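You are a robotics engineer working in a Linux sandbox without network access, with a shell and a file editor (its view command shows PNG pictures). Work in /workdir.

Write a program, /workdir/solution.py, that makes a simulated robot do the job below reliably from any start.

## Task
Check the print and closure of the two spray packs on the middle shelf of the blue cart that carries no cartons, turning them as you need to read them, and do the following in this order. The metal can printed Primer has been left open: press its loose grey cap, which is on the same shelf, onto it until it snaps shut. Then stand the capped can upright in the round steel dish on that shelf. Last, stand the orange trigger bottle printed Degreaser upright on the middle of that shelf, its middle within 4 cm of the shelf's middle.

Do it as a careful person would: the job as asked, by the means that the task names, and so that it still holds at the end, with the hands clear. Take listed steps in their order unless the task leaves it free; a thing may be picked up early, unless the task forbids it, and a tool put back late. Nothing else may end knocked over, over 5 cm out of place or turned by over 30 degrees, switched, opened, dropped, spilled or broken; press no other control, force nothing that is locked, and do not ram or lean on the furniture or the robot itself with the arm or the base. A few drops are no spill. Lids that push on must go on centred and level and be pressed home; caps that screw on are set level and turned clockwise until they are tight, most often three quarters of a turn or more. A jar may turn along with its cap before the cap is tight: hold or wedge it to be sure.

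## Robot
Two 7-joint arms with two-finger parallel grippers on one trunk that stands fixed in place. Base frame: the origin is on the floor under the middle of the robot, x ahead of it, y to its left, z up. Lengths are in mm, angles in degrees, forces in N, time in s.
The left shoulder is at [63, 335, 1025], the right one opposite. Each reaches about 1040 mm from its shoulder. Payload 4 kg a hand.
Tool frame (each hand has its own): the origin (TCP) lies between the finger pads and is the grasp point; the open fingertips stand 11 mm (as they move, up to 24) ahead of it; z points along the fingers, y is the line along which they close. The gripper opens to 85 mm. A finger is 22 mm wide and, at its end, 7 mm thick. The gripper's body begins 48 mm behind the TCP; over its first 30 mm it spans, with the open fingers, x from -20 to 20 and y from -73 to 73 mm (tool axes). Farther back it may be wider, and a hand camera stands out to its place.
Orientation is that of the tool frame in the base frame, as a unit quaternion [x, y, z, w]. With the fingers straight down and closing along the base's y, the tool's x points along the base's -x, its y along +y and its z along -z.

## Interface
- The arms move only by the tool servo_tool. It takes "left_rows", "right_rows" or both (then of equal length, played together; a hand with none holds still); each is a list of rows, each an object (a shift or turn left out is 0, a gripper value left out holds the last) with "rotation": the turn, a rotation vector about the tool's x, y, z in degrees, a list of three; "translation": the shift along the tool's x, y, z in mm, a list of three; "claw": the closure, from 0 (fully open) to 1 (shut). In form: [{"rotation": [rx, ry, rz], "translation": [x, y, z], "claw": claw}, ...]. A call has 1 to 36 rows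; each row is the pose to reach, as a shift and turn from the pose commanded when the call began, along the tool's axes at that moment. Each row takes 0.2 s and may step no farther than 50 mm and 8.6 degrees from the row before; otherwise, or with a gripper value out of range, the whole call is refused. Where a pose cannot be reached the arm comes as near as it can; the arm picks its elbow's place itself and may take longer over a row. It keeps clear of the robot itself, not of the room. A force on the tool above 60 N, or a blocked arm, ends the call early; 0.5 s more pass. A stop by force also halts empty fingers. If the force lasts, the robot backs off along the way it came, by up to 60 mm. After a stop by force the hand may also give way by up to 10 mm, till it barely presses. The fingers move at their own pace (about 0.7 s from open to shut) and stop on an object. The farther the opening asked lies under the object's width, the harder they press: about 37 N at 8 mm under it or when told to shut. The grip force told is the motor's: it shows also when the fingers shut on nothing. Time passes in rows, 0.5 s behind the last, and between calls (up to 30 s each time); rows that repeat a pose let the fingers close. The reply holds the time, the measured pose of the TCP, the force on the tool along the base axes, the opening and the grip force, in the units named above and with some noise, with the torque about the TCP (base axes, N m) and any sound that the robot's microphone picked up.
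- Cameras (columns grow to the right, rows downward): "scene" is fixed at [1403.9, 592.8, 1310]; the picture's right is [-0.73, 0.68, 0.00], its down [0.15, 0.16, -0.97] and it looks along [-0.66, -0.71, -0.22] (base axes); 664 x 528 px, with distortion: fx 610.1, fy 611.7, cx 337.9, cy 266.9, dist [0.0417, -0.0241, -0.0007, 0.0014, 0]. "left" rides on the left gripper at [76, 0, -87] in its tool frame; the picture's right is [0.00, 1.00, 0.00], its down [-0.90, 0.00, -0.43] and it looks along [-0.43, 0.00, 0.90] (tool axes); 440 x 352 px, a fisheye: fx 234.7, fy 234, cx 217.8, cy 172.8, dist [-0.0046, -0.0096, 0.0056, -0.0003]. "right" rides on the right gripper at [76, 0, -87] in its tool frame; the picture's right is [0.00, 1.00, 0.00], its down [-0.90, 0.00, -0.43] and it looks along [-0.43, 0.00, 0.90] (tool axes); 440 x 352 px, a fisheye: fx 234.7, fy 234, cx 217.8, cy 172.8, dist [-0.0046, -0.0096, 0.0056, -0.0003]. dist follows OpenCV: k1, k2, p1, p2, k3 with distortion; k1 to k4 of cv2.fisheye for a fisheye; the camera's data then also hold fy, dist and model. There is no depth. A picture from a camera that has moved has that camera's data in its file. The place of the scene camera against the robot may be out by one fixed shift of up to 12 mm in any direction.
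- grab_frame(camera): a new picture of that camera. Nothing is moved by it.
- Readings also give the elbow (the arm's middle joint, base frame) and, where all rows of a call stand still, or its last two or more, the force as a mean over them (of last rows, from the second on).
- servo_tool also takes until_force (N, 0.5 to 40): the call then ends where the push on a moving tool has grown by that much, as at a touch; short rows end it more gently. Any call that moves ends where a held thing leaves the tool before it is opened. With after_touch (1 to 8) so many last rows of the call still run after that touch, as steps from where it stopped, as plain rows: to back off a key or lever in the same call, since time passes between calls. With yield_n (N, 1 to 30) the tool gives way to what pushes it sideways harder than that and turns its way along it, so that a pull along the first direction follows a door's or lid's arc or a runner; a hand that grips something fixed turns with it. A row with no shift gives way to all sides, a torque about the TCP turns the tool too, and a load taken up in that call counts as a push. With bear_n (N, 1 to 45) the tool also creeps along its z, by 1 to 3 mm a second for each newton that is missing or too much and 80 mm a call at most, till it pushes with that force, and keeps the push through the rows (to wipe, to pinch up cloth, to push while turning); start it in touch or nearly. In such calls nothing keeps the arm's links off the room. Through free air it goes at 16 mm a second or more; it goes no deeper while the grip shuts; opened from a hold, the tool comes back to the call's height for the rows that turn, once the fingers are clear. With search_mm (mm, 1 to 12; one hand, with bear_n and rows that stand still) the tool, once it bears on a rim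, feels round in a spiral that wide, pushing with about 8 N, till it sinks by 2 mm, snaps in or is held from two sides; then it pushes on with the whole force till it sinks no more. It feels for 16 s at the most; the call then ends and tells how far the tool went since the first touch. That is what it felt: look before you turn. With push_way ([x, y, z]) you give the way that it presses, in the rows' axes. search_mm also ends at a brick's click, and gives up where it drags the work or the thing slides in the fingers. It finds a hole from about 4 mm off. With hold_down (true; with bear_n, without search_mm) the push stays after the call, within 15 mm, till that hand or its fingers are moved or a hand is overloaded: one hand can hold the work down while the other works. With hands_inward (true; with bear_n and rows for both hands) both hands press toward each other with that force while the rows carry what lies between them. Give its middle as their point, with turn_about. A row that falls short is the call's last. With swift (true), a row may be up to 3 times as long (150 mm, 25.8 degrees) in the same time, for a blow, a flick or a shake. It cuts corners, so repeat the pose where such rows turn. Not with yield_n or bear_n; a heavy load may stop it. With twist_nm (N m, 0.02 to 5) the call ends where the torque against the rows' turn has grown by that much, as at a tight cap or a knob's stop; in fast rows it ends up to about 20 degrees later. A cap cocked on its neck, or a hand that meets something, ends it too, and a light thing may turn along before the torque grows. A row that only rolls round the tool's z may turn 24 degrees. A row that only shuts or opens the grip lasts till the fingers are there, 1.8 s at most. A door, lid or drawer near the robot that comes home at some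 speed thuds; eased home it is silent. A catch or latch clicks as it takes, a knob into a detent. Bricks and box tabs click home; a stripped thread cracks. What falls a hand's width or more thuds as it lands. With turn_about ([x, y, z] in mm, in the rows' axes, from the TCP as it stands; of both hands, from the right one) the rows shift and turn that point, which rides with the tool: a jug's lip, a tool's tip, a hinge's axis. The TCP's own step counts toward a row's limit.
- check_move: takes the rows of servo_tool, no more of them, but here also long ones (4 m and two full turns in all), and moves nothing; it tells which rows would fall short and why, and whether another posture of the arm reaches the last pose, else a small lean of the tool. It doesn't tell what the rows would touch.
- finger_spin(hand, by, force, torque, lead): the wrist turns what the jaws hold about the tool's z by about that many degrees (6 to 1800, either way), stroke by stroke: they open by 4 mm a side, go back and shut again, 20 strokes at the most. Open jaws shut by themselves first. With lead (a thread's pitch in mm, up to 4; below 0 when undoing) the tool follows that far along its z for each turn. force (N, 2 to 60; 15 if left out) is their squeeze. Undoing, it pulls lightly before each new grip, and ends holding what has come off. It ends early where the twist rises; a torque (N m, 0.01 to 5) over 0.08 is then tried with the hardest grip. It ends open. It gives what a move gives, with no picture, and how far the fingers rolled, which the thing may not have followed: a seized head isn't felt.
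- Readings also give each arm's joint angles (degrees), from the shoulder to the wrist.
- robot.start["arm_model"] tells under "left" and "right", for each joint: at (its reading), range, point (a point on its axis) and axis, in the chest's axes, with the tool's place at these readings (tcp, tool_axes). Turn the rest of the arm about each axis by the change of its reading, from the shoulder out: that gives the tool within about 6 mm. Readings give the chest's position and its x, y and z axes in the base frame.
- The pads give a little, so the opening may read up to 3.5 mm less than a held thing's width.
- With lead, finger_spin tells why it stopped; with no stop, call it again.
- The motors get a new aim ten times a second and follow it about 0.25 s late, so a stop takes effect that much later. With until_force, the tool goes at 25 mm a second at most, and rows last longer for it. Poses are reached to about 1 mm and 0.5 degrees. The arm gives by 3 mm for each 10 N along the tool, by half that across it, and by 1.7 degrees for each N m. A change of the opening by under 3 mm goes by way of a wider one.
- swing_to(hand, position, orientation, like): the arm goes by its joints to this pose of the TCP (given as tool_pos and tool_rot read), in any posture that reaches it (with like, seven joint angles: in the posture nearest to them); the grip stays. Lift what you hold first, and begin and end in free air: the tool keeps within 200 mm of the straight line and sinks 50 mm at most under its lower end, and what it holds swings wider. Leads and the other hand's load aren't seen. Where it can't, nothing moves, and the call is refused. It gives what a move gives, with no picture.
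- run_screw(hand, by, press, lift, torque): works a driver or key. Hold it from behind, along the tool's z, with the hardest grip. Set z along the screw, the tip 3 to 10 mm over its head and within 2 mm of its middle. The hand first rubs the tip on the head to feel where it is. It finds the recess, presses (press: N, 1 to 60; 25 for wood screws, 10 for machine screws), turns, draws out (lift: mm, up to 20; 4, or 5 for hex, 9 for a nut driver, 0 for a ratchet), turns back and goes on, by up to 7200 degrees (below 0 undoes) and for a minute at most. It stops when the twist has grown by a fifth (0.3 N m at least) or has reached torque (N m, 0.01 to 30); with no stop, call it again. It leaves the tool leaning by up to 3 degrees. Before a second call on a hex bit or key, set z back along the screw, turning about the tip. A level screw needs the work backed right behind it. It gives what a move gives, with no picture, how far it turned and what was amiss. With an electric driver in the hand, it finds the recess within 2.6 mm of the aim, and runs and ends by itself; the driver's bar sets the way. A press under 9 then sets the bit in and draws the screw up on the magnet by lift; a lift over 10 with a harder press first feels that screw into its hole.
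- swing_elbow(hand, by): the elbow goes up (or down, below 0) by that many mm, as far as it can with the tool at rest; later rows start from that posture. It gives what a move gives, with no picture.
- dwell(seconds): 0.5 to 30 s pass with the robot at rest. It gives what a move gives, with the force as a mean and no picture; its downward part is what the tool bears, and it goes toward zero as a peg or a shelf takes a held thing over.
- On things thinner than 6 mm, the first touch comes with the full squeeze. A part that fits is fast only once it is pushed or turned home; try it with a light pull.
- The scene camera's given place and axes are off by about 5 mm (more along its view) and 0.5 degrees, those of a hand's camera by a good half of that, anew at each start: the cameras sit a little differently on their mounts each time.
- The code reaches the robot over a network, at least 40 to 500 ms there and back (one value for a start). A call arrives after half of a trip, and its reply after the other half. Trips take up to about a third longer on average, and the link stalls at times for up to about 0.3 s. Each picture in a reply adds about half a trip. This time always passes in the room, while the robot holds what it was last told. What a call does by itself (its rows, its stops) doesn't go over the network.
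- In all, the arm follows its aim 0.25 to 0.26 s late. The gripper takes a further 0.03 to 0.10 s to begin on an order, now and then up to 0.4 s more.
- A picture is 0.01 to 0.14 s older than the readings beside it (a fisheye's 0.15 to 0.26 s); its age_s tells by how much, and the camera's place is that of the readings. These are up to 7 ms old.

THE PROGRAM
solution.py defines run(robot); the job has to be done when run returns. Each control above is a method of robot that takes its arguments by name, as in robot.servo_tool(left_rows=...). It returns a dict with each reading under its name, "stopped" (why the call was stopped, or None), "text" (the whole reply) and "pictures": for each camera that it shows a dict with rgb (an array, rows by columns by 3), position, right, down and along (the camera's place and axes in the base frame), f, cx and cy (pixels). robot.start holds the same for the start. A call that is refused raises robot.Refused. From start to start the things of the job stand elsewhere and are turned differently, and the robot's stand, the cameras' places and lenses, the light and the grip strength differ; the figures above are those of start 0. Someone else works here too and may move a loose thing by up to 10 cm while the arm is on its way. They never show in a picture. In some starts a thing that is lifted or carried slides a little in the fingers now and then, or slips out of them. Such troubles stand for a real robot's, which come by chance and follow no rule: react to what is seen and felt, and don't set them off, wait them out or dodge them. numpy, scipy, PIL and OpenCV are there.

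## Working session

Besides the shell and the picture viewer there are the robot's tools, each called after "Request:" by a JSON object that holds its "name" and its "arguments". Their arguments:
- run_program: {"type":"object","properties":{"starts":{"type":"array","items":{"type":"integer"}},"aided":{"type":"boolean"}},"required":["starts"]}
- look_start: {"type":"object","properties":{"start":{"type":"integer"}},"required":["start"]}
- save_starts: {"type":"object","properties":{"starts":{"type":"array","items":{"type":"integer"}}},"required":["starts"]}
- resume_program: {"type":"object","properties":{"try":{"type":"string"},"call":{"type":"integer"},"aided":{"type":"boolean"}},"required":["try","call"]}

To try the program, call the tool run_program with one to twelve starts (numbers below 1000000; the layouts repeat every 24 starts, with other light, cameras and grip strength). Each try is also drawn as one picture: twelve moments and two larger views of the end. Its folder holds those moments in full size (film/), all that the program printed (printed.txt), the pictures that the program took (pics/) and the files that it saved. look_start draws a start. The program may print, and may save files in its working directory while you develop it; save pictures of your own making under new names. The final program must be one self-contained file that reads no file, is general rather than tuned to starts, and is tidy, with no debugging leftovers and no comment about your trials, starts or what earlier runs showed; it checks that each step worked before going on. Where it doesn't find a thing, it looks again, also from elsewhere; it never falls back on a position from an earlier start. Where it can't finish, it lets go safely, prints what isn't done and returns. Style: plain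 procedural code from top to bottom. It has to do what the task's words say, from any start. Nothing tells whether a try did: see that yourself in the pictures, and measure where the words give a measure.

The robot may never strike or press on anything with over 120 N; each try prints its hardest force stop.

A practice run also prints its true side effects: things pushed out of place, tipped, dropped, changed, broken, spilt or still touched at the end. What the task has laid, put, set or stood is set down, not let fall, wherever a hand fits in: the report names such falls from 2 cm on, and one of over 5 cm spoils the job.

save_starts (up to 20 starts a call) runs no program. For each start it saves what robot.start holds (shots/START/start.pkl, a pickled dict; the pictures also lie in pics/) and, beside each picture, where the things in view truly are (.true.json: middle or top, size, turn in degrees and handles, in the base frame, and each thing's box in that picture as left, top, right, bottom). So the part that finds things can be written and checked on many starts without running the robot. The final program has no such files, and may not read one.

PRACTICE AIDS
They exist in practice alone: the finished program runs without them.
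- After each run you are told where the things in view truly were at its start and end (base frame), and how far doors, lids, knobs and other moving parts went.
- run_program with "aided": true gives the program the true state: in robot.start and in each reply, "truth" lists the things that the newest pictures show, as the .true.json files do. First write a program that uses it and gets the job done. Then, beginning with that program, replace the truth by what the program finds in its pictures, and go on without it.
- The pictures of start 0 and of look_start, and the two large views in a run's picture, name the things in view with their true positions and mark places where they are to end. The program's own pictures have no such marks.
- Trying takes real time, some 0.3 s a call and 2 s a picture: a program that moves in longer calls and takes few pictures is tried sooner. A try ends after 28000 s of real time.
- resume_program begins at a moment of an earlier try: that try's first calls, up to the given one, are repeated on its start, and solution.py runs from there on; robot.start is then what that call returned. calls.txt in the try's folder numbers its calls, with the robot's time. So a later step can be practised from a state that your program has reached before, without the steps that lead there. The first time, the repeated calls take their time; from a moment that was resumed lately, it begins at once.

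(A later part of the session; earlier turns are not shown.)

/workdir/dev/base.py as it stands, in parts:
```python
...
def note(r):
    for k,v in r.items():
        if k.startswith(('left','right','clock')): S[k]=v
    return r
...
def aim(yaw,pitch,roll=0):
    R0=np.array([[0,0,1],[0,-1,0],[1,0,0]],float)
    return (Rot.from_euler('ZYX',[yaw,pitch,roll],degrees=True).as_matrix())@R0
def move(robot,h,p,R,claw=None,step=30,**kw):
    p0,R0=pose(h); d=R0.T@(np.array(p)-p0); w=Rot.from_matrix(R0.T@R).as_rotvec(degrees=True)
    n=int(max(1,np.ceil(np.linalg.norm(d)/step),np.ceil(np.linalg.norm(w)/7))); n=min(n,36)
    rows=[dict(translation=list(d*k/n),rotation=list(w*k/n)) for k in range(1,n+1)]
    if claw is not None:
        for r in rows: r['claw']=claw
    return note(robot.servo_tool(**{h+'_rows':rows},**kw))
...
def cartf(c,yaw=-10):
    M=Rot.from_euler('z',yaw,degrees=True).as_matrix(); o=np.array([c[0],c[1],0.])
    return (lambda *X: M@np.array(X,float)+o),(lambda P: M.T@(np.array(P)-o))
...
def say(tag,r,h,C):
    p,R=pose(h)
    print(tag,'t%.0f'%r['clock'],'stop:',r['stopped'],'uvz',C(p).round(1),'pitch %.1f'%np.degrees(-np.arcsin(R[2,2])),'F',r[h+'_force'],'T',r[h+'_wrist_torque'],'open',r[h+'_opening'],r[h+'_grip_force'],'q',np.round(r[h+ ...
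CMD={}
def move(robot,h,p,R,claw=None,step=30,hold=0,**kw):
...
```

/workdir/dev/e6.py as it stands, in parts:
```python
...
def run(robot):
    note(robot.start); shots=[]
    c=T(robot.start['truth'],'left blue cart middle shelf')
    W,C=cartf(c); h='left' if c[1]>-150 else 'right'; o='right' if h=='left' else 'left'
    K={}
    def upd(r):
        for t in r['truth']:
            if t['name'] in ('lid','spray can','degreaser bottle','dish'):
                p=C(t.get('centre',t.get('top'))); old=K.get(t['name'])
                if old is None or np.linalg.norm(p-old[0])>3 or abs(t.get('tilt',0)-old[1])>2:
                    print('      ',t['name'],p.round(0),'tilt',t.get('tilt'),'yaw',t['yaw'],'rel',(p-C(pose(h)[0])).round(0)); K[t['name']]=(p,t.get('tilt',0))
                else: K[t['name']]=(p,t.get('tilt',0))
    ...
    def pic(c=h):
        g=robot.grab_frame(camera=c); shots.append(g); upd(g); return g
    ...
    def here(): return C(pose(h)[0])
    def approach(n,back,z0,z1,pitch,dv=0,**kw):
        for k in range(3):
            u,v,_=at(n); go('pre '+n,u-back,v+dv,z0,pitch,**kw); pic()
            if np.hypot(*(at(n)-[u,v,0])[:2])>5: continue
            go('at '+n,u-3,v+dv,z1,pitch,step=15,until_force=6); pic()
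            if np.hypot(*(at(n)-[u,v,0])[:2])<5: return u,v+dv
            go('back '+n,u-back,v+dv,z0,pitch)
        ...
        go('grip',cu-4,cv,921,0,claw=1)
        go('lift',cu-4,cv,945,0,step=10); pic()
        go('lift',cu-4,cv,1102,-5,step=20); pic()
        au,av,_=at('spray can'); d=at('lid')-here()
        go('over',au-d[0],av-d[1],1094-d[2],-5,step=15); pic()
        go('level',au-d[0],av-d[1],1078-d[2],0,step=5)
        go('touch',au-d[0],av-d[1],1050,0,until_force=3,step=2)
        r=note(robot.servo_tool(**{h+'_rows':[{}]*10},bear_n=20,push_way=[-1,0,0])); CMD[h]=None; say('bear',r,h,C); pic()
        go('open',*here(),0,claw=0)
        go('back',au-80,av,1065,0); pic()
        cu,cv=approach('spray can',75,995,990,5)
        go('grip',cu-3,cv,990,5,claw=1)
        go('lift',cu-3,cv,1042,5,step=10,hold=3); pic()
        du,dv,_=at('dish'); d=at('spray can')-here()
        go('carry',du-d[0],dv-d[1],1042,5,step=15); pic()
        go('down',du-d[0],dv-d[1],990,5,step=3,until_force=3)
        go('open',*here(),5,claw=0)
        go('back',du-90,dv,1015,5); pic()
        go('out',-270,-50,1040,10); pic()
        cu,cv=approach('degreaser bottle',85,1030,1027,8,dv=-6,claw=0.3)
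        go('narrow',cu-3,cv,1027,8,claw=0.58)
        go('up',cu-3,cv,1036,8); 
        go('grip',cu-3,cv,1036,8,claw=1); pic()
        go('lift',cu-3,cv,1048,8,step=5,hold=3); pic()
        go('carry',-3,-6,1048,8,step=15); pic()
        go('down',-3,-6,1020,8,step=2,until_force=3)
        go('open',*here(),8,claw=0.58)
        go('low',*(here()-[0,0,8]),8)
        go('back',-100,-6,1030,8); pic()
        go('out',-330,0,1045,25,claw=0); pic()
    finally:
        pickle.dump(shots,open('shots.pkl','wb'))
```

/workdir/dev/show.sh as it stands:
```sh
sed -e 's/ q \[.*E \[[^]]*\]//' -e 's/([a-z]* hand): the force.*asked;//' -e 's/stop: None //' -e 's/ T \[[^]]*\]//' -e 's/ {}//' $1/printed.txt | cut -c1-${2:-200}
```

```bash
cd /workdir; sh dev/show.sh runs/008_start1 150
```

```text
swing t14 uvz [-329.7   -0.2 1044.5] pitch 24.8 F [0.9, 0.0, -0.1] open 85.2 0.1
       spray can [-150.   -1.  974.] tilt 0 yaw -90.0 rel [180.  -1. -70.]
       dish [ -99. -131.  899.] tilt None yaw -90.0 rel [ 231. -131. -146.]
       degreaser bottle [  8. 154. 997.] tilt 0 yaw -90.0 rel [338. 154. -48.]
       lid [-158.  116.  911.] tilt 0 yaw -90.0 rel [ 172.  117. -134.]
pre lid t16 uvz [-228.5  116.8  964.4] pitch 24.1 F [0.2, 0.4, 0.5] open 85.2 0.1
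at lid t20 uvz [-160.7  115.6  923.8] pitch 24.2 F [0.2, 0.9, -0.6] open 85.2 0.0
grip t22 uvz [-160.7  115.7  924. ] pitch 24.1 F [0.4, 0.9, 0.0] open 64.8 22.9
lift t22 uvz [-160.7  115.5  930.2] pitch 24.1 F [1.1, -0.3, 0.6] open 64.8 22.9
       lid [-157.  115.  917.] tilt 0 yaw -90.0 rel [  3.  -0. -13.]
front t24 uvz [-185.8  116.   931.2] pitch 24.1 F [0.5, 0.0, -0.2] open 64.8 22.4
       lid [-182.  116.  918.] tilt 0 yaw -90.0 rel [  4.   0. -13.]
down t26 stop: stopped in row 7   uvz [-185.4  115.6  924.1] pitch 24.1 F [0.1, 0.3, 0.5] open 64.8 22.8
       lid [-182.  116.  911.] tilt 0 yaw -90.0 rel [  3.   1. -13.]
open t27 uvz [-185.4  115.6  924. ] pitch 24.1 F [-0.4, -0.7, -0.4] open 84.6 0.0
level t29 uvz [-186.2  116.2  920.8] pitch 0.3 F [0.6, 0.1, -0.6] open 84.6 0.1
grip t31 uvz [-186.2  116.5  920.7] pitch 0.0 F [-0.5, 0.5, 0.5] open 64.6 22.8
lift t32 uvz [-187.   117.1  944.8] pitch 0.1 F [0.0, 0.7, -0.4] open 64.6 22.5
       lid [-183.  117.  935.] tilt 0 yaw -89.0 rel [  4.  -0. -10.]
lift t35 uvz [-185.8  117.3 1103.2] pitch -4.6 F [-0.4, -0.1, -0.3] open 64.6 22.6
       lid [-180.  118. 1094.] tilt 4 yaw -89.0 rel [ 6.  0. -9.]
over t38 uvz [-154.4   -0.1 1102.9] pitch -4.6 F [0.7, 0.0, -0.4] open 64.6 22.9
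       lid [-149.    0. 1093.] tilt 4 yaw -89.0 rel [  5.   0. -10.]
level t39 uvz [-154.8    0.4 1087.6] pitch 0.1 F [-0.1, -0.6, -0.8] open 64.6 23.0
       lid [-150.   -0. 1078.] tilt 0 yaw -89.0 rel [  5.  -1. -10.]
touch t42 stop: stopped in row 12   uvz [-154.7   -1.1 1068.8] pitch 0.1 F [1.5, 0.0, 1.0] open 64.6 22.8
       lid [-150.   -1. 1059.] tilt 0 yaw -89.0 rel [  5.  -0. -10.]
bear t45 uvz [-154.9   -1.1 1067.2] pitch -1.4 F [0.8, 0.3, 20.9] open 64.6 22.4 {'heard': 'snap'}
open t48 uvz [-155.7   -1.  1047. ] pitch 1.3 F [-0.2, -0.4, 0.0] open 85.2 0.1
back t49 uvz [-230.4   -1.3 1047.7] pitch 1.3 F [0.8, -0.3, 0.1] open 85.2 0.0
pre spray can t50 uvz [-228.4   -0.6  977.8] pitch 6.3 F [0.6, -0.3, -0.2] open 85.2 0.1
at spray can t54 uvz [-155.7   -0.4  969. ] pitch 6.4 F [0.8, 0.7, -0.1] open 85.2 0.1
grip t56 uvz [-155.7   -0.8  969.9] pitch 6.4 F [0.3, -0.8, 1.1] open 65.0 22.8
lift t59 uvz [-154.8   -0.1 1020.9] pitch 6.5 F [0.1, -0.4, -4.2] open 65.0 22.7
       spray can [-149.    0. 1025.] tilt 0 yaw -90.0 rel [6. 0. 4.]
       lid [-149.    0. 1109.] tilt 0 yaw -89.0 rel [ 6.  0. 88.]
carry t62 uvz [-105.3 -131.7 1020.5] pitch 6.5 F [0.9, -0.4, -4.1] open 65.0 23.0
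       spray can [-100. -131. 1025.] tilt 0 yaw -90.0 rel [6. 0. 4.]
       lid [-100. -131. 1108.] tilt 0 yaw -89.0 rel [ 6.  0. 88.]
down t66 stop: stopped in row 16   uvz [-105.7 -130.7  984. ] pitch 6.4 F [0.2, 0.0, -2.2] open 65.0 22.8
       spray can [-100. -131.  988.] tilt 0 yaw -90.0 rel [ 6. -1.  4.]
       lid [-100. -131. 1072.] tilt 0 yaw -89.0 rel [ 6. -1. 88.]
open t67 uvz [-105.6 -130.4  984.8] pitch 5.2 F [0.1, 0.2, 0.4] open 85.0 0.2
back t68 uvz [-190.1 -132.9 1016. ] pitch 5.0 F [0.0, -0.7, -0.2] open 85.0 0.0
out t70 uvz [-269.8  -50.3 1042. ] pitch 10.1 F [0.6, -0.1, 0.4] open 85.0 0.0
pre degreaser bottle t73 uvz [ -76.7  148.2 1029.7] pitch 8.4 F [-0.9, -0.6, 0.1] open 59.2 0.0
at degreaser bottle t77 uvz [   4.   147.5 1026.2] pitch 8.4 F [0.1, 0.0, -0.1] open 59.2 0.0
narrow t79 uvz [   3.6  147.  1027.2] pitch 8.4 F [0.2, -1.4, 0.7] open 35.5 0.6
up t80 uvz [   3.7  147.8 1035.8] pitch 8.4 F [-0.4, 0.3, 0.6] open 35.5 0.1
grip t81 uvz [   3.6  146.8 1036. ] pitch 8.0 F [-0.2, -1.3, 0.3] open 28.0 22.5
lift t83 uvz [   3.8  148.2 1047.3] pitch 8.2 F [-0.3, 0.4, -5.1] open 28.0 22.9
       degreaser bottle [   9.  156. 1009.] tilt 0 yaw -90.0 rel [  5.   8. -38.]
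carry t86 uvz [  -4.2   -5.5 1046.1] pitch 8.1 F [0.0, -0.2, -4.6] open 28.0 22.4
       degreaser bottle [   1.    2. 1008.] tilt 0 yaw -90.0 rel [  5.   8. -38.]
down t89 stop: stopped in row 9   uvz [  -4.    -7.1 1036.1] pitch 8.1 F [0.3, 0.7, -2.8] open 28.0 22.6
       degreaser bottle [  2.   1. 997.] tilt 0 yaw -90.0 rel [  6.   8. -39.]
open t90 uvz [  -4.    -5.3 1036.5] pitch 8.0 F [0.3, -0.3, 0.3] open 34.9 0.1
low t91 uvz [  -4.8   -5.8 1031.5] pitch 7.8 F [0.3, -1.3, 3.1] open 35.8 1.4
back t92 uvz [ -98.3   -3.6 1027.6] pitch 8.1 F [1.1, -0.2, -2.4] open 35.3 0.0
       degreaser bottle [-83.  -0. 992.] tilt 31 yaw -108.0 rel [ 15.   3. -36.]
out t95 uvz [-330.1    1.  1045. ] pitch 24.9 F [0.4, -0.5, -1.2] open 85.2 0.1
       degreaser bottle [-294.   42. 1001.] tilt 33 yaw -97.0 rel [ 36.  41. -44.]
```

```bash
cd /workdir/dev
grep -n "" ../runs/008_start1/calls.txt | sed -n '44,52p' | tr '\n' ';'; cat > e7.py <<'EOF'
def run(robot):
    note(robot.start); h='left'; shots=[]
    W,C=cartf((885,-24))
    def go(tag,u,v,z,pitch,yaw=0,**kw):
        r=move(robot,h,W(u,v,z),aim(-10+yaw,pitch),**kw)
        if tag: say(tag,r,h,C); print('      ',[(C(t['centre']).round(),t['tilt'],t['yaw']) for t in r['truth'] if t['name']=='degreaser bottle'])
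        return r
    go('',-70,161,1005,3,10,claw=0.1)
    robot.grab_frame(camera=h)
    for z in (1005,1015,1022,1028):
        go('',5,148.5,z,3,10,step=20)
        go('grip %d'%z,5,148.5,z,3,10,claw=1)
        if z>1010:
            go('lift',5,148.5,z+10,3,10,hold=4); 
            if z==1022: robot.grab_frame(camera=h); robot.grab_frame(camera='scene')
            go('',5,148.5,z,3,10,step=4)
        go('',5,148.5,z,3,10,claw=0.25)
    go('open',5,148.5,1028,3,10,claw=0.18)
    go('up to trigger',5,148.5,1050,3,10,until_force=2,step=2)
EOF
cat base.py e7.py > ../solution.py
```

```text
44:44 70.3 s servo_tool;45:45 70.4 s grab_frame;46:46 73.2 s servo_tool;47:47 73.3 s grab_frame;48:48 77.3 s servo_tool;49:49 77.5 s grab_frame;50:50 78.8 s servo_tool;51:51 79.7 s servo_tool;52:52 80.9 s servo_tool;
```

Request:
{"name": "resume_program", "arguments": {"try": "runs/008_start1", "call": 47, "aided": true}}

```text
start 1: the program ran to its end; ended at 102 s after 24 calls; force stops 0; side effects: spray trigger is still touched; picture: runs/009_start1/film.png
truly, at the start (base frame, mm): spray can middle [737.0, 1.0, 974.0], turned -90.0 degrees; dish top [765.0, -136.0, 899.0], turned -90.0 degrees; degreaser bottle middle [920.0, 126.0, 997.0], turned -90.0 degrees; left blue cart middle shelf top [885.0, -24.0, 885.0], turned -100.0 degrees
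truly, at the end (base frame, mm): spray can middle [764.0, -136.0, 988.0], turned -90.0 degrees; degreaser bottle middle [921.0, 130.0, 997.0], turned -89.0 degrees; left blue cart middle shelf top [885.0, -24.0, 885.0], turned -100.0 degrees; degreaser bottle trigger middle [921.0, 161.0, 1065.0], turned to -0.0 degrees (shut 0.0, open 20.0); lid middle [764.0, -136.0, 1072.0], turned -89.0 degrees; left blue cart middle [885.0, -24.0, 702.0], turned -100.0 degrees; steel parts dish middle [765.0, -136.0, 906.0], turned -90.0 degrees
truly, parts that move: degreaser bottle trigger turns from 0 (shut) to 20 (open) degrees: -0 at the start, -0 to -0 on the way, -0 at the end
grip 1005 t78 stop: None uvz [   3.9  147.  1007.2] pitch 2.8 F [-0.6, -1.8, 1.6] T [-0.06, 0.0, -0.03] open 52.3 22.8 q [  5.  64. -32.  75. -23. -54.  43.] E [ 433.  305. 1217.] {}
       [(array([  9., 157., 997.]), 0, -89.0)]
grip 1015 t82 stop: None uvz [   4.   147.1 1015.8] pitch 2.6 F [-0.4, -1.5, 2.2] T [0.02, -0.02, 0.0] open 44.1 22.6 q [  5.  63. -32.  75. -24. -54.  44.] E [ 433.  304. 1221.] {}
       [(array([  8., 157., 997.]), 0, -89.0)]
lift t83 stop: None uvz [   3.6  148.  1025. ] pitch 2.6 F [0.6, 0.7, -0.9] T [0.02, -0.01, 0.0] open 35.1 22.8 q [  5.  62. -32.  75. -25. -54.  44.] E [ 429.  305. 1226.] {}
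       [(array([  8., 158., 997.]), 0, -89.0)]
grip 1022 t88 stop: None uvz [   3.9  147.9 1022.5] pitch 2.8 F [-0.8, 1.6, 0.7] T [0.0, 0.02, -0.02] open 37.7 23.5 q [  5.  62. -32.  75. -25. -54.  44.] E [ 430.  304. 1225.] {}
       [(array([  9., 158., 997.]), 0, -89.0)]
lift t90 stop: None uvz [   4.6  146.4 1031.5] pitch 2.8 F [0.6, 0.3, -2.7] T [-0.01, 0.03, 0.01] open 29.3 22.4 q [  5.  61. -32.  75. -26. -53.  45.] E [ 426.  300. 1229.] {}
       [(array([  8., 156., 997.]), 1, -89.0)]
grip 1028 t96 stop: None uvz [   4.2  146.6 1029. ] pitch 2.8 F [0.3, -1.6, 0.4] T [-0.06, 0.01, -0.03] open 31.7 22.6 q [  5.  61. -31.  75. -26. -53.  44.] E [ 428.  302. 1227.] {}
       [(array([ 10., 156., 997.]), 0, -89.0)]
lift t97 stop: None uvz [   4.9  148.1 1038.2] pitch 2.9 F [0.1, 0.1, -4.4] T [-0.02, 0.02, 0.03] open 28.5 22.5 q [  5.  60. -31.  75. -27. -52.  45.] E [ 424.  303. 1234.] {}
       [(array([  10.,  157., 1003.]), 0, -89.0)]
open t101 stop: None uvz [   4.3  148.  1028.6] pitch 2.9 F [-0.1, 0.2, 0.1] T [-0.02, 0.04, 0.01] open 69.5 0.0 q [  6.  61. -31.  75. -26. -52.  44.] E [ 428.  302. 1231.] {}
       [(array([  9., 158., 997.]), 0, -89.0)]
up to trigger t102 stop: stopped in row 4 (left hand): the force on the tool changed by as much as was asked;  uvz [   4.   148.  1029.2] pitch 2.9 F [0.1, 0.6, -1.0] T [-0.03, -0.01, -0.01] open 69.5 0.4 q [  6.  61. -31.  75. -26. -52.  44.] E [ 426.  301. 1230.] {}
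       [(array([  9., 158., 997.]), 0, -89.0)]
```

```bash
cd /workdir; sh dev/show.sh runs/009_start1 150
```

```text
grip 1005 t78 uvz [   3.9  147.  1007.2] pitch 2.8 F [-0.6, -1.8, 1.6] open 52.3 22.8
       [(array([  9., 157., 997.]), 0, -89.0)]
grip 1015 t82 uvz [   4.   147.1 1015.8] pitch 2.6 F [-0.4, -1.5, 2.2] open 44.1 22.6
       [(array([  8., 157., 997.]), 0, -89.0)]
lift t83 uvz [   3.6  148.  1025. ] pitch 2.6 F [0.6, 0.7, -0.9] open 35.1 22.8
       [(array([  8., 158., 997.]), 0, -89.0)]
grip 1022 t88 uvz [   3.9  147.9 1022.5] pitch 2.8 F [-0.8, 1.6, 0.7] open 37.7 23.5
       [(array([  9., 158., 997.]), 0, -89.0)]
lift t90 uvz [   4.6  146.4 1031.5] pitch 2.8 F [0.6, 0.3, -2.7] open 29.3 22.4
       [(array([  8., 156., 997.]), 1, -89.0)]
grip 1028 t96 uvz [   4.2  146.6 1029. ] pitch 2.8 F [0.3, -1.6, 0.4] open 31.7 22.6
       [(array([ 10., 156., 997.]), 0, -89.0)]
lift t97 uvz [   4.9  148.1 1038.2] pitch 2.9 F [0.1, 0.1, -4.4] open 28.5 22.5
       [(array([  10.,  157., 1003.]), 0, -89.0)]
open t101 uvz [   4.3  148.  1028.6] pitch 2.9 F [-0.1, 0.2, 0.1] open 69.5 0.0
       [(array([  9., 158., 997.]), 0, -89.0)]
up to trigger t102 stop: stopped in row 4   uvz [   4.   148.  1029.2] pitch 2.9 F [0.1, 0.6, -1.0] open 69.5 0.4
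       [(array([  9., 158., 997.]), 0, -89.0)]
```

```bash
cd /workdir/dev
python3 - <<'EOF'
s=open('e6.py').read()
s=s.replace("""        go('open',*here(),0,claw=0)
""","""        go('unload',*(here()+[0,0,17]),0); CMD[h]=None
        go('open',*here(),0,claw=0); CMD[h]=None
""")
a=s.index("        cu,cv=approach('degreaser"); b=s.index("        go('out',-330")
s=s[:a]+"""        cu,cv=approach('degreaser bottle',85,1037,1037,4,dv=-7,claw=0.51)
        go('grip',cu-3,cv,1037,4,claw=1); pic()
        go('lift',cu-3,cv,1049,4,step=5,hold=3); pic()
        go('carry',-3,-6,1049,4,step=15); pic()
        go('down',-3,-6,1020,4,step=2,until_force=3)
        go('open',*here(),4,claw=0.52)
        go('back',*(here()-[90,0,0]),4); pic()
"""+s[b:]
s=s.replace("""            go('at '+n,u-3,v+dv,z1,pitch,step=15,until_force=6); pic()""","""            go('at '+n,u-3,v+dv,z1,pitch,step=15); pic()""")
s=s.replace("""h='left' if c[1]>-150 else 'right'""","""h='left' if c[1]>-150 else 'right'""")
open('e6.py','w').write(s)
EOF
cat base.py e6.py > ../solution.py
```

```text
(no output)
```

Request:
{"name": "run_program", "arguments": {"starts": [2,3,4,5,7,8,9,10,13,15,17,18], "aided": true}}

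```text
start 2: the program ran to its end; ended at 81 s after 62 calls; force stops 0; side effects: none; picture: runs/010_start2/film.png
truly, at the start (base frame, mm): spray can middle [787.0, -89.0, 974.0], turned -90.0 degrees; dish top [815.0, -226.0, 899.0], turned -90.0 degrees; degreaser bottle middle [970.0, 36.0, 997.0], turned -90.0 degrees; left blue cart middle shelf top [935.0, -114.0, 885.0], turned -100.0 degrees
truly, at the end (base frame, mm): spray can middle [817.0, -226.0, 988.0], turned -90.0 degrees; dish top [815.0, -226.0, 899.0], turned -90.0 degrees; degreaser bottle middle [935.0, -112.0, 997.0], turned -90.0 degrees; left blue cart middle shelf top [935.0, -114.0, 885.0], turned -100.0 degrees; lid middle [817.0, -226.0, 1072.0], turned -90.0 degrees; steel parts dish middle [815.0, -226.0, 906.0], turned -90.0 degrees; degreaser bottle trigger middle [935.0, -81.0, 1065.0], turned to -0.0 degrees (shut 0.0, open 20.0); left blue cart middle [935.0, -114.0, 702.0], turned -100.0 degrees
truly, parts that move: degreaser bottle trigger turns from 0 (shut) to 20 (open) degrees: -0 at the start, -0 to -0 on the way, -0 at the end
27.  46. -49. -52.  64.] E [ 374.   81. 1155.] {}
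       spray can [ -97. -131.  988.] tilt 0 yaw -90.0 rel [  3.   1. -16.]
       lid [ -97. -131. 1072.] tilt 0 yaw -90.0 rel [ 3.  1. 68.]
open t60 stop: None uvz [ -99.9 -132.  1002. ] pitch 5.0 F [-0.4, 0.0, -0.3] T [-0.03, 0.0, 0.02] open 85.2 0.0 q [ 40.  72. -27.  46. -49. -52.  64.] E [ 373.   79. 1152.] {}
back t62 stop: None uvz [-189.1 -132.1 1013.3] pitch 5.1 F [0.2, 0.0, 0.2] T [-0.03, 0.02, 0.0] open 85.2 0.2 q [ 41.  63. -27.  68. -48. -64.  53.] E [ 347.   89. 1217.] {}
out t63 stop: None uvz [-270.4  -50.2 1038.5] pitch 9.8 F [0.3, -0.1, 0.3] T [0.01, 0.03, 0.01] open 85.2 0.1 q [ 34.  48. -31.  95. -50. -68.  46.] E [ 322.  160. 1310.] {}
pre degreaser bottle t66 stop: None uvz [ -77.7  147.  1034.2] pitch 4.2 F [-0.4, 0.3, -0.3] T [0.03, -0.03, 0.01] open 42.6 0.0 q [ 11.  57. -25.  79. -22. -47.  36.] E [ 405.  272. 1255.] {}
at degreaser bottle t68 stop: None uvz [   4.5  146.5 1033.6] pitch 4.2 F [0.4, 0.1, 0.2] T [-0.01, -0.01, -0.01] open 42.6 0.1 q [ 13.  66. -23.  56. -26. -33.  43.] E [ 432.  243. 1202.] {}
grip t69 stop: None uvz [   4.4  146.4 1034.1] pitch 4.1 F [-0.2, -0.7, 0.0] T [0.01, 0.01, 0.01] open 27.9 41.7 q [ 13.  66. -23.  56. -26. -33.  43.] E [ 432.  243. 1202.] {}
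lift t71 stop: None uvz [   5.4  147.2 1034.7] pitch 4.8 F [0.6, -0.2, -4.9] T [-0.01, 0.01, -0.03] open 27.9 41.7 q [ 14.  66. -23.  55. -27. -32.  44.] E [ 434.  245. 1201.] {}
carry t74 stop: None uvz [  -3.6   -6.1 1034.4] pitch 4.9 F [-0.8, 0.1, -2.0] T [0.01, 0.01, -0.02] open 27.9 41.7 q [ 29.  72. -20.  39. -50. -35.  64.] E [ 411.  141. 1157.] {}
       degreaser bottle [ -0.   2. 998.] tilt 1 yaw -90.0 rel [  3.   8. -36.]
down t77 stop: stopped in row 12 (left hand): the force on the tool changed by as much as was asked;  uvz [  -4.1   -6.  1034. ] pitch 3.9 F [0.0, -0.8, -0.7] T [0.05, -0.03, 0.0] open 27.9 41.8 q [ 29.  72. -20.  40. -48. -35.  62.] E [ 412.  139. 1158.] {}
open t78 stop: None uvz [  -3.3   -5.6 1034.3] pitch 4.2 F [-0.1, 0.2, 0.6] T [0.01, -0.03, 0.0] open 41.1 0.0 q [ 29.  72. -20.  39. -49. -35.  62.] E [ 411.  142. 1157.] {}
back t79 stop: None uvz [ -92.7   -5.2 1034.7] pitch 4.2 F [-0.4, 0.2, 0.8] T [0.02, -0.03, -0.07] open 41.1 0.0 q [ 29.  60. -20.  68. -40. -49.  46.] E [ 383.  154. 1236.] {}
out t81 stop: None uvz [-329.9    0.5 1046. ] pitch 25.2 F [0.7, 0.6, 0.7] T [-0.03, 0.01, 0.01] open 85.3 0.0 q [ 31.  32. -28. 103. -71. -51.  56.] E [ 252.  223. 1382.] {}

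start 3: the program ran to its end; ended at 101 s after 62 calls; force stops 0; side effects: none; picture: runs/010_start3/film.png
truly, at the start (base frame, mm): spray can middle [787.0, -200.0, 974.0], turned -90.0 degrees; dish top [815.0, -337.0, 899.0], turned -90.0 degrees; degreaser bottle middle [970.0, -75.0, 997.0], turned -90.0 degrees; left blue cart middle shelf top [935.0, -225.0, 885.0], turned -100.0 degrees
truly, at the end (base frame, mm): spray can middle [815.0, -337.0, 988.0], turned -90.0 degrees; dish top [815.0, -337.0, 899.0], turned -90.0 degrees; degreaser bottle middle [936.0, -222.0, 997.0], turned -90.0 degrees; left blue cart middle shelf top [935.0, -225.0, 885.0], turned -100.0 degrees; lid middle [815.0, -337.0, 1072.0], turned -90.0 degrees; steel parts dish middle [815.0, -337.0, 906.0], turned -90.0 degrees; degreaser bottle trigger middle [936.0, -192.0, 1065.0], turned to -0.0 degrees (shut 0.0, open 20.0); left blue cart middle [935.0, -225.0, 702.0], turned -100.0 degrees
truly, parts that move: degreaser bottle trigger turns from 0 (shut) to 20 (open) degrees: -0 at the start, -0 to -0 on the way, -0 at the end
88.] tilt 0 yaw -90.0 rel [  3.   0. -17.]
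       lid [ -99. -131. 1072.] tilt 0 yaw -90.0 rel [ 3.  0. 67.]
open t72 stop: None uvz [-102.1 -131.1 1005.7] pitch 5.1 F [-0.2, -0.3, -0.3] T [0.01, 0.01, 0.0] open 85.0 0.1 q [ -8.  49. -20. 105. -19. -63.  24.] E [ 376. -377. 1300.] {}
back t74 stop: None uvz [-188.9 -131.1 1014.7] pitch 5.2 F [0.2, 0.6, -0.6] T [-0.02, -0.02, 0.0] open 85.0 0.0 q [ -6.  44. -23. 121. -22. -74.  21.] E [ 348. -368. 1331.] {}
out t77 stop: None uvz [-269.7  -49.5 1040.1] pitch 9.7 F [0.3, 0.3, 0.2] T [-0.02, 0.0, -0.02] open 85.0 0.0 q [  6.  36. -29. 126. -44. -74.  28.] E [ 303. -311. 1367.] {}
pre degreaser bottle t80 stop: None uvz [ -75.8  147.  1038.1] pitch 4.1 F [0.6, 0.6, -0.7] T [-0.03, -0.02, 0.0] open 40.8 0.0 q [ 20.  61. -25.  68. -48. -61.  54.] E [ 408. -210. 1230.] {}
at degreaser bottle t83 stop: None uvz [   5.3  146.7 1037.4] pitch 4.0 F [-0.4, 1.5, 0.8] T [0.0, 0.03, 0.0] open 40.8 0.0 q [ 19.  69. -23.  47. -51. -49.  63.] E [ 432. -211. 1176.] {}
grip t85 stop: None uvz [   5.7  147.  1038.2] pitch 4.1 F [-1.2, -1.7, 0.8] T [-0.1, 0.06, 0.02] open 32.2 32.8 q [ 19.  69. -23.  47. -52. -49.  64.] E [ 432. -208. 1179.] {}
lift t88 stop: None uvz [   5.9  147.9 1038.4] pitch 4.5 F [-0.7, 0.4, -4.0] T [0.07, 0.01, 0.02] open 32.2 32.8 q [ 19.  69. -23.  46. -53. -49.  65.] E [ 432. -208. 1181.] {}
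carry t91 stop: None uvz [  -2.5   -4.5 1048.9] pitch 4.1 F [-0.5, 0.6, -3.9] T [0.0, 0.06, -0.03] open 32.2 32.6 q [  3.  57. -24.  74. -35. -50.  44.] E [ 411. -315. 1253.] {}
       degreaser bottle [   0.    4. 1008.] tilt 0 yaw -90.0 rel [  3.   9. -41.]
down t94 stop: stopped in row 8 (right hand): the force on the tool changed by as much as was asked;  uvz [  -2.4   -5.1 1038. ] pitch 4.0 F [0.0, 0.1, -2.9] T [0.07, -0.05, -0.02] open 32.2 32.9 q [  4.  58. -23.  74. -34. -50.  43.] E [ 412. -316. 1250.] {}
       degreaser bottle [  0.   3. 997.] tilt 0 yaw -90.0 rel [  3.   8. -41.]
open t96 stop: None uvz [  -2.9   -4.9 1038.5] pitch 3.9 F [0.0, 1.1, -0.9] T [-0.01, -0.01, 0.0] open 40.7 0.1 q [  4.  58. -23.  74. -34. -51.  43.] E [ 412. -316. 1250.] {}
back t98 stop: None uvz [ -93.2   -5.8 1038.9] pitch 3.9 F [0.5, -0.3, 1.0] T [-0.02, -0.01, 0.03] open 40.7 0.0 q [  4.  51. -25.  93. -34. -63.  37.] E [ 386. -312. 1289.] {}
out t101 stop: None uvz [-330.2    1.  1044.3] pitch 24.7 F [-0.4, 0.5, -0.8] T [0.02, -0.03, -0.02] open 85.5 0.0 q [ 10.  25. -36. 120. -72. -59.  47.] E [ 235. -303. 1405.] {}

start 4: the program ran to its end; ended at 85 s after 62 calls; force stops 0; side effects: none; picture: runs/010_start4/film.png
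truly, at the start (base frame, mm): spray can middle [737.0, -184.0, 974.0], turned -90.0 degrees; dish top [765.0, -321.0, 899.0], turned -90.0 degrees; degreaser bottle middle [920.0, -59.0, 997.0], turned -90.0 degrees; left blue cart middle shelf top [885.0, -209.0, 885.0], turned -100.0 degrees
truly, at the end (base frame, mm): spray can middle [764.0, -321.0, 988.0], turned -90.0 degrees; dish top [765.0, -321.0, 899.0], turned -90.0 degrees; degreaser bottle middle [883.0, -204.0, 997.0], turned -100.0 degrees; left blue cart middle shelf top [885.0, -209.0, 885.0], turned -100.0 degrees; lid middle [764.0, -321.0, 1072.0], turned -90.0 degrees; steel parts dish middle [765.0, -321.0, 906.0], turned -90.0 degrees; degreaser bottle trigger middle [888.0, -174.0, 1065.0], turned to -0.0 degrees (shut 0.0, open 20.0); left blue cart middle [885.0, -209.0, 702.0], turned -100.0 degrees
truly, parts that move: degreaser bottle trigger turns from 0 (shut) to 20 (open) degrees: -0 at the start, -0 to -0 on the way, -0 at the end
.1, -0.3, -0.3] T [-0.03, -0.01, -0.01] open 85.3 0.1 q [ -8.  48. -25. 115. -21. -72.  24.] E [ 362. -379. 1308.] {}
back t64 stop: None uvz [-188.7 -131.  1014.8] pitch 5.1 F [0.0, 0.2, 0.4] T [0.0, 0.01, 0.0] open 85.3 0.0 q [ -6.  43. -27. 130. -25. -83.  21.] E [ 342. -364. 1335.] {}
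out t65 stop: None uvz [-270.6  -48.4 1039.8] pitch 9.9 F [0.5, -0.3, -0.2] T [-0.01, 0.01, -0.01] open 85.3 0.1 q [  8.  35. -36. 132. -50. -83.  27.] E [ 295. -303. 1370.] {}
pre degreaser bottle t68 stop: None uvz [ -76.5  148.4 1037.5] pitch 4.0 F [-0.3, -0.1, -0.3] T [-0.02, -0.05, -0.03] open 41.4 0.1 q [ 21.  59. -29.  76. -48. -69.  52.] E [ 397. -208. 1246.] {}
at degreaser bottle t70 stop: None uvz [   5.   147.1 1035.9] pitch 4.1 F [-0.4, 0.4, 0.5] T [0.01, 0.0, -0.02] open 41.4 0.1 q [ 19.  65. -28.  60. -47. -58.  59.] E [ 421. -215. 1207.] {}
grip t72 stop: None uvz [   5.   147.  1036.3] pitch 3.9 F [-0.4, -0.6, 0.2] T [0.03, -0.01, 0.01] open 27.5 37.0 q [ 19.  65. -28.  60. -47. -58.  58.] E [ 424. -214. 1205.] {}
lift t74 stop: None uvz [   4.8  147.  1047.5] pitch 4.1 F [-0.4, -0.5, -4.9] T [-0.01, 0.06, 0.0] open 27.5 37.3 q [ 19.  64. -28.  59. -48. -58.  60.] E [ 417. -219. 1210.] {}
       degreaser bottle [   8.  155. 1008.] tilt 1 yaw -90.0 rel [  3.   8. -40.]
carry t77 stop: None uvz [  -3.1   -5.1 1048.1] pitch 4.1 F [-0.1, 0.1, -5.1] T [0.02, 0.03, -0.01] open 27.5 36.9 q [  3.  54. -28.  84. -35. -58.  43.] E [ 400. -320. 1272.] {}
       degreaser bottle [   0.    3. 1009.] tilt 1 yaw -90.0 rel [  4.   8. -39.]
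down t79 stop: stopped in row 9 (right hand): the force on the tool changed by as much as was asked;  uvz [  -2.8   -6.1 1036.4] pitch 4.0 F [-0.1, -0.2, -3.3] T [0.06, 0.0, 0.01] open 27.5 36.9 q [  3.  55. -27.  85. -34. -59.  42.] E [ 403. -320. 1267.] {}
       degreaser bottle [  1.   2. 997.] tilt 0 yaw -90.0 rel [  3.   8. -39.]
open t81 stop: None uvz [  -2.8   -6.2 1036.8] pitch 4.0 F [-0.2, -0.2, 0.4] T [0.02, 0.03, -0.06] open 41.0 0.1 q [  3.  55. -27.  85. -34. -59.  42.] E [ 404. -319. 1267.] {}
       degreaser bottle [ -3.   5. 997.] tilt 0 yaw -100.0 rel [ -0.  11. -40.]
back t82 stop: None uvz [ -92.5   -6.9 1036.7] pitch 4.0 F [0.5, -0.2, 0.3] T [0.02, 0.04, 0.02] open 41.0 0.0 q [  5.  49. -29. 102. -36. -71.  37.] E [ 377. -310. 1301.] {}
out t85 stop: None uvz [-329.9   -1.3 1045.2] pitch 25.0 F [-1.3, 0.1, 0.0] T [-0.03, -0.04, -0.03] open 85.2 0.1 q [ 11.  24. -44. 124. -76. -67.  46.] E [ 224. -304. 1412.] {}

start 5: the program ran to its end; ended at 81 s after 62 calls; force stops 0; side effects: primer tipped; primer on the floor; primer/cap on the floor; dish was pushed out of place; picture: runs/010_start5/film.png
truly, at the start (base frame, mm): spray can middle [822.0, -17.0, 974.0], turned -90.0 degrees; dish top [850.0, -153.0, 899.0], turned -90.0 degrees; degreaser bottle middle [1005.0, 109.0, 997.0], turned -90.0 degrees; left blue cart middle shelf top [970.0, -42.0, 885.0], turned -100.0 degrees
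truly, at the end (base frame, mm): spray can middle [395.0, 0.0, 33.0], turned -101.0 degrees; dish top [862.0, -220.0, 899.0], turned -93.0 degrees; degreaser bottle middle [971.0, -41.0, 997.0], turned -91.0 degrees; left blue cart middle shelf top [970.0, -42.0, 885.0], turned -100.0 degrees; degreaser bottle trigger middle [971.0, -11.0, 1065.0], turned to -0.0 degrees (shut 0.0, open 20.0); steel parts dish middle [862.0, -220.0, 906.0], turned -93.0 degrees; left blue cart middle [970.0, -42.0, 702.0], turned -100.0 degrees
truly, parts that move: degreaser bottle trigger turns from 0 (shut) to 20 (open) degrees: -0 at the start, -0 to -0 on the way, -0 at the end
9] pitch 5.1 F [0.5, 0.0, -0.5] T [-0.03, 0.03, -0.03] open 85.0 0.0 q [ 29.  61. -34.  78. -38. -65.  51.] E [ 386.  158. 1230.] {}
       spray can [-158. -120.  979.] tilt 30 yaw -89.0 rel [ 32.  10. -36.]
       lid [-162. -157. 1058.] tilt 28 yaw -91.0 rel [ 28. -26.  43.]
out t62 stop: None uvz [-269.   -49.7 1040.5] pitch 10.1 F [-0.4, -1.0, 0.6] T [-0.08, 0.02, 0.02] open 85.0 0.0 q [ 20.  48. -38. 101. -42. -67.  46.] E [ 353.  229. 1310.] {}
       spray can [-361.  -62.  734.] tilt 170 yaw -126.0 rel [ -92.  -12. -306.]
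       spray can [-387.  -62.  558.] tilt 163 yaw -125.0 rel [-118.  -13. -482.]
pre degreaser bottle t64 stop: None uvz [ -76.1  147.7 1035.3] pitch 4.2 F [-0.2, 0.7, 0.6] T [-0.02, 0.05, 0.04] open 41.4 0.1 q [ -0.  60. -33.  76. -13. -42.  37.] E [ 422.  341. 1236.] {'heard': 'thud'}
       spray can [-574.  -58.   33.] tilt 90 yaw -101.0 rel [ -497.  -206. -1002.]
at degreaser bottle t66 stop: None uvz [   5.   147.5 1036.6] pitch 4.2 F [-0.6, 0.3, 0.2] T [-0.03, -0.01, 0.03] open 41.4 0.0 q [  4.  68. -31.  52. -17. -28.  44.] E [ 451.  305. 1183.] {}
grip t68 stop: None uvz [   4.9  147.4 1038. ] pitch 4.1 F [-0.5, -1.5, -0.9] T [0.05, 0.01, 0.04] open 31.9 25.7 q [  4.  68. -31.  52. -17. -28.  44.] E [ 448.  306. 1183.] {}
lift t70 stop: None uvz [   5.3  148.9 1038.1] pitch 4.9 F [-0.2, 0.4, -5.0] T [0.0, -0.02, 0.0] open 31.9 25.7 q [  4.  68. -30.  52. -19. -27.  44.] E [ 449.  305. 1186.] {}
carry t73 stop: None uvz [  -2.4   -7.2 1037.9] pitch 4.7 F [-1.0, 0.3, -2.9] T [0.04, 0.02, -0.02] open 31.9 26.0 q [ 22.  71. -23.  42. -42. -31.  58.] E [ 432.  190. 1164.] {}
       degreaser bottle [  1.   1. 997.] tilt 1 yaw -91.0 rel [  3.   8. -41.]
down t75 stop: stopped in row 11 (left hand): the force on the tool changed by as much as was asked;  uvz [  -3.2   -6.4 1038. ] pitch 3.9 F [0.0, -0.9, 0.0] T [0.07, -0.12, 0.03] open 31.9 25.6 q [ 21.  71. -24.  43. -38. -32.  57.] E [ 434.  194. 1166.] {}
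open t77 stop: None uvz [  -3.2   -6.4 1038.1] pitch 3.9 F [1.0, -0.7, -0.1] T [-0.01, 0.01, 0.01] open 40.8 0.1 q [ 21.  71. -24.  43. -38. -32.  57.] E [ 434.  194. 1166.] {}
back t78 stop: None uvz [ -92.4   -5.9 1037.3] pitch 3.9 F [0.7, 0.4, 0.6] T [0.01, -0.05, 0.02] open 40.8 0.0 q [ 18.  60. -26.  71. -30. -47.  44.] E [ 408.  221. 1237.] {}
out t81 stop: None uvz [-329.7    1.6 1043.2] pitch 25.0 F [0.8, 0.1, -0.3] T [-0.01, 0.08, -0.04] open 85.2 0.1 q [ 18.  31. -32. 109. -61. -46.  53.] E [ 266.  272. 1387.] {}

start 7: the program ran to its end; ended at 100 s after 62 calls; force stops 0; side effects: none; picture: runs/010_start7/film.png
truly, at the start (base frame, mm): spray can middle [666.0, -17.0, 974.0], turned -90.0 degrees; dish top [694.0, -154.0, 899.0], turned -90.0 degrees; degreaser bottle middle [849.0, 108.0, 997.0], turned -90.0 degrees; left blue cart middle shelf top [814.0, -42.0, 885.0], turned -100.0 degrees; lid middle [679.0, 100.0, 911.0], turned -90.0 degrees
truly, at the end (base frame, mm): spray can middle [694.0, -154.0, 988.0], turned -90.0 degrees; dish top [694.0, -154.0, 899.0], turned -90.0 degrees; degreaser bottle middle [816.0, -42.0, 997.0], turned -91.0 degrees; left blue cart middle shelf top [814.0, -42.0, 885.0], turned -100.0 degrees; lid middle [694.0, -154.0, 1072.0], turned -88.0 degrees; steel parts dish middle [694.0, -154.0, 906.0], turned -90.0 degrees; degreaser bottle trigger middle [816.0, -11.0, 1065.0], turned to -0.0 degrees (shut 0.0, open 20.0); left blue cart middle [814.0, -42.0, 702.0], turned -100.0 degrees
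truly, parts that move: degreaser bottle trigger turns from 0 (shut) to 20 (open) degrees: -0 at the start, -0 to -0 on the way, -0 at the end
[ 4. -0. 68.]
open t71 stop: None uvz [-102.9 -131.2 1003.9] pitch 4.9 F [-0.3, -0.4, 0.5] T [0.03, 0.01, 0.01] open 85.2 0.1 q [ 37.  58. -27.  86. -44. -71.  43.] E [ 347.  120. 1254.] {}
back t72 stop: None uvz [-187.9 -131.4 1014.2] pitch 4.9 F [0.0, 0.9, -0.6] T [-0.01, -0.03, 0.01] open 85.2 0.1 q [ 41.  53. -30.  99. -48. -81.  39.] E [ 314.  119. 1281.] {}
out t75 stop: None uvz [-269.9  -50.  1040.8] pitch 9.8 F [0.4, 0.0, 0.3] T [-0.03, -0.02, -0.01] open 85.2 0.1 q [ 36.  39. -35. 120. -54. -82.  33.] E [ 278.  183. 1354.] {}
pre degreaser bottle t78 stop: None uvz [ -77.3  148.4 1035.2] pitch 4.0 F [-0.3, 0.0, -0.4] T [0.04, -0.01, 0.02] open 41.6 0.0 q [  5.  46. -24. 109. -14. -63.  23.] E [ 359.  310. 1323.] {}
at degreaser bottle t80 stop: None uvz [   5.1  147.7 1033.9] pitch 3.9 F [0.0, -1.1, -0.6] T [0.02, -0.02, -0.01] open 41.6 0.0 q [  6.  52. -22.  92. -14. -52.  25.] E [ 387.  300. 1291.] {}
grip t82 stop: None uvz [   4.9  147.3 1034.4] pitch 3.9 F [-0.1, -0.8, -0.1] T [0.02, -0.01, -0.01] open 28.1 20.6 q [  6.  51. -22.  92. -14. -52.  25.] E [ 387.  300. 1291.] {}
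lift t85 stop: None uvz [   5.2  147.3 1046.4] pitch 4.0 F [0.1, 0.1, -6.1] T [-0.01, 0.02, -0.01] open 28.1 20.0 q [  6.  50. -22.  92. -15. -50.  26.] E [ 381.  300. 1295.] {}
       degreaser bottle [   9.  155. 1009.] tilt 1 yaw -90.0 rel [  4.   8. -37.]
carry t89 stop: None uvz [  -2.5   -6.6 1050.1] pitch 4.0 F [0.3, -0.5, -5.3] T [0.09, 0.05, -0.05] open 28.1 19.8 q [ 24.  53. -22.  83. -34. -54.  39.] E [ 370.  202. 1277.] {}
       degreaser bottle [   2.    1. 1013.] tilt 1 yaw -90.0 rel [  4.   8. -37.]
down t92 stop: stopped in row 11 (left hand): the force on the tool changed by as much as was asked;  uvz [  -2.1   -6.3 1034.6] pitch 3.9 F [0.2, -1.2, -2.8] T [-0.01, -0.04, -0.04] open 28.1 19.3 q [ 24.  55. -22.  83. -33. -55.  38.] E [ 378.  197. 1266.] {}
       degreaser bottle [  2.   1. 997.] tilt 1 yaw -90.0 rel [  4.   8. -38.]
open t94 stop: None uvz [  -3.3   -6.  1033.3] pitch 3.9 F [-0.2, -0.3, 0.4] T [0.02, 0.0, -0.01] open 41.0 0.0 q [ 24.  55. -22.  83. -33. -55.  38.] E [ 378.  194. 1269.] {}
back t96 stop: None uvz [ -94.9   -6.1 1032.6] pitch 4.0 F [0.6, 0.8, 0.3] T [0.02, -0.02, -0.01] open 41.0 0.1 q [ 26.  48. -22. 101. -35. -67.  32.] E [ 344.  195. 1308.] {}
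out t99 stop: None uvz [-330.8   -0.1 1044.2] pitch 25.0 F [-0.3, 0.0, -0.5] T [0.05, -0.07, 0.01] open 85.0 0.1 q [ 32.  20. -35. 126. -72. -58.  43.] E [ 186.  259. 1421.] {}

start 8: the program ran to its end; ended at 97 s after 62 calls; force stops 0; side effects: none; picture: runs/010_start8/film.png
truly, at the start (base frame, mm): spray can middle [687.0, -79.0, 974.0], turned -90.0 degrees; dish top [715.0, -216.0, 899.0], turned -90.0 degrees; degreaser bottle middle [870.0, 46.0, 997.0], turned -90.0 degrees; left blue cart middle shelf top [835.0, -104.0, 885.0], turned -100.0 degrees; lid middle [700.0, 38.0, 911.0], turned -90.0 degrees
truly, at the end (base frame, mm): spray can middle [714.0, -216.0, 988.0], turned -91.0 degrees; dish top [715.0, -216.0, 899.0], turned -90.0 degrees; degreaser bottle middle [836.0, -100.0, 997.0], turned -91.0 degrees; left blue cart middle shelf top [835.0, -104.0, 885.0], turned -100.0 degrees; lid middle [714.0, -216.0, 1072.0], turned -91.0 degrees; steel parts dish middle [715.0, -216.0, 906.0], turned -90.0 degrees; degreaser bottle trigger middle [837.0, -69.0, 1065.0], turned to -0.0 degrees (shut 0.0, open 20.0); left blue cart middle [835.0, -104.0, 702.0], turned -100.0 degrees
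truly, parts that move: degreaser bottle trigger turns from 0 (shut) to 20 (open) degrees: -0 at the start, -0 to -0 on the way, -0 at the end
8.  70. -47. -67.  52.] E [ 346.   90. 1216.] {}
       spray can [-100. -131.  988.] tilt 0 yaw -91.0 rel [  4.   0. -16.]
       lid [-100. -132. 1072.] tilt 0 yaw -91.0 rel [ 4. -1. 68.]
open t71 stop: None uvz [-103.9 -132.2 1003.3] pitch 5.2 F [-1.1, 0.5, -0.3] T [-0.03, -0.04, -0.01] open 85.2 0.0 q [ 42.  64. -28.  70. -48. -67.  53.] E [ 345.   84. 1212.] {}
back t72 stop: None uvz [-188.7 -130.5 1016.6] pitch 5.2 F [-0.8, -0.5, -0.1] T [0.0, 0.0, 0.02] open 85.2 0.0 q [ 45.  57. -29.  85. -51. -77.  47.] E [ 314.   87. 1257.] {}
out t74 stop: None uvz [-270.5  -48.1 1041.1] pitch 10.2 F [-0.4, 0.0, -0.2] T [-0.01, 0.01, -0.03] open 85.2 0.0 q [ 39.  44. -35. 108. -56. -80.  41.] E [ 288.  157. 1334.] {}
pre degreaser bottle t78 stop: None uvz [ -77.2  147.2 1036.4] pitch 4.2 F [-1.4, 0.0, -1.2] T [-0.02, -0.02, 0.02] open 42.2 0.0 q [ 12.  49. -26. 100. -23. -60.  31.] E [ 368.  273. 1304.] {}
at degreaser bottle t80 stop: None uvz [   6.5  146.3 1037.1] pitch 4.2 F [-0.1, 0.5, 0.3] T [0.01, 0.05, 0.0] open 42.2 0.1 q [ 12.  55. -24.  82. -23. -49.  35.] E [ 397.  262. 1265.] {}
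grip t82 stop: None uvz [   6.1  146.3 1037.5] pitch 4.1 F [-0.2, -0.2, -0.1] T [0.01, 0.0, -0.03] open 31.8 38.1 q [ 12.  55. -24.  82. -23. -49.  35.] E [ 397.  262. 1265.] {}
lift t84 stop: None uvz [   5.5  146.  1050.9] pitch 4.0 F [1.2, -0.1, 2.7] T [0.0, -0.02, -0.02] open 31.8 37.6 q [ 12.  54. -24.  82. -24. -48.  36.] E [ 394.  261. 1273.] {}
carry t88 stop: None uvz [  -1.4   -4.  1051. ] pitch 3.9 F [0.2, 0.9, 4.3] T [0.03, -0.07, 0.06] open 31.8 37.9 q [ 29.  59. -23.  68. -41. -51.  50.] E [ 381.  160. 1244.] {}
       degreaser bottle [  0.   4. 997.] tilt 0 yaw -91.0 rel [  2.   8. -54.]
down t90 stop: stopped in row 4 (left hand): the force on the tool changed by as much as was asked;  uvz [  -1.9   -4.8 1051.1] pitch 3.9 F [1.1, 1.9, 1.8] T [0.12, -0.05, 0.04] open 31.8 37.6 q [ 29.  59. -22.  68. -41. -51.  49.] E [ 376.  161. 1244.] {}
open t92 stop: None uvz [  -2.4   -5.5 1051.3] pitch 4.2 F [0.1, 0.0, 0.7] T [-0.02, 0.0, 0.02] open 40.6 0.0 q [ 29.  59. -23.  69. -41. -50.  49.] E [ 378.  164. 1242.] {}
back t93 stop: None uvz [ -93.2   -6.1 1051.4] pitch 4.3 F [-0.2, -0.1, 0.6] T [0.0, -0.01, -0.02] open 40.6 0.1 q [ 30.  52. -25.  88. -41. -62.  42.] E [ 348.  172. 1289.] {}
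out t96 stop: None uvz [-330.9    0.5 1046. ] pitch 25.4 F [-0.3, 0.3, -0.1] T [0.0, 0.03, -0.04] open 85.0 0.1 q [ 35.  28. -37. 115. -76. -62.  50.] E [ 221.  224. 1400.] {}

start 9: the program ran to its end; ended at 86 s after 62 calls; force stops 0; side effects: none; picture: runs/010_start9/film.png
truly, at the start (base frame, mm): spray can middle [677.0, 33.0, 974.0], turned -90.0 degrees; dish top [705.0, -103.0, 899.0], turned -90.0 degrees; degreaser bottle middle [860.0, 159.0, 997.0], turned -90.0 degrees; left blue cart middle shelf top [825.0, 8.0, 885.0], turned -100.0 degrees
truly, at the end (base frame, mm): spray can middle [705.0, -102.0, 988.0], turned -89.0 degrees; dish top [705.0, -103.0, 899.0], turned -90.0 degrees; degreaser bottle middle [825.0, 9.0, 997.0], turned -91.0 degrees; left blue cart middle shelf top [825.0, 8.0, 885.0], turned -100.0 degrees; lid middle [705.0, -102.0, 1072.0], turned -88.0 degrees; steel parts dish middle [705.0, -103.0, 906.0], turned -90.0 degrees; degreaser bottle trigger middle [826.0, 40.0, 1065.0], turned to -0.0 degrees (shut 0.0, open 20.0); left blue cart middle [825.0, 8.0, 702.0], turned -100.0 degrees
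truly, parts that move: degreaser bottle trigger turns from 0 (shut) to 20 (open) degrees: -0 at the start, -0 to -0 on the way, -0 at the end
rel [ 5. -0. 70.]
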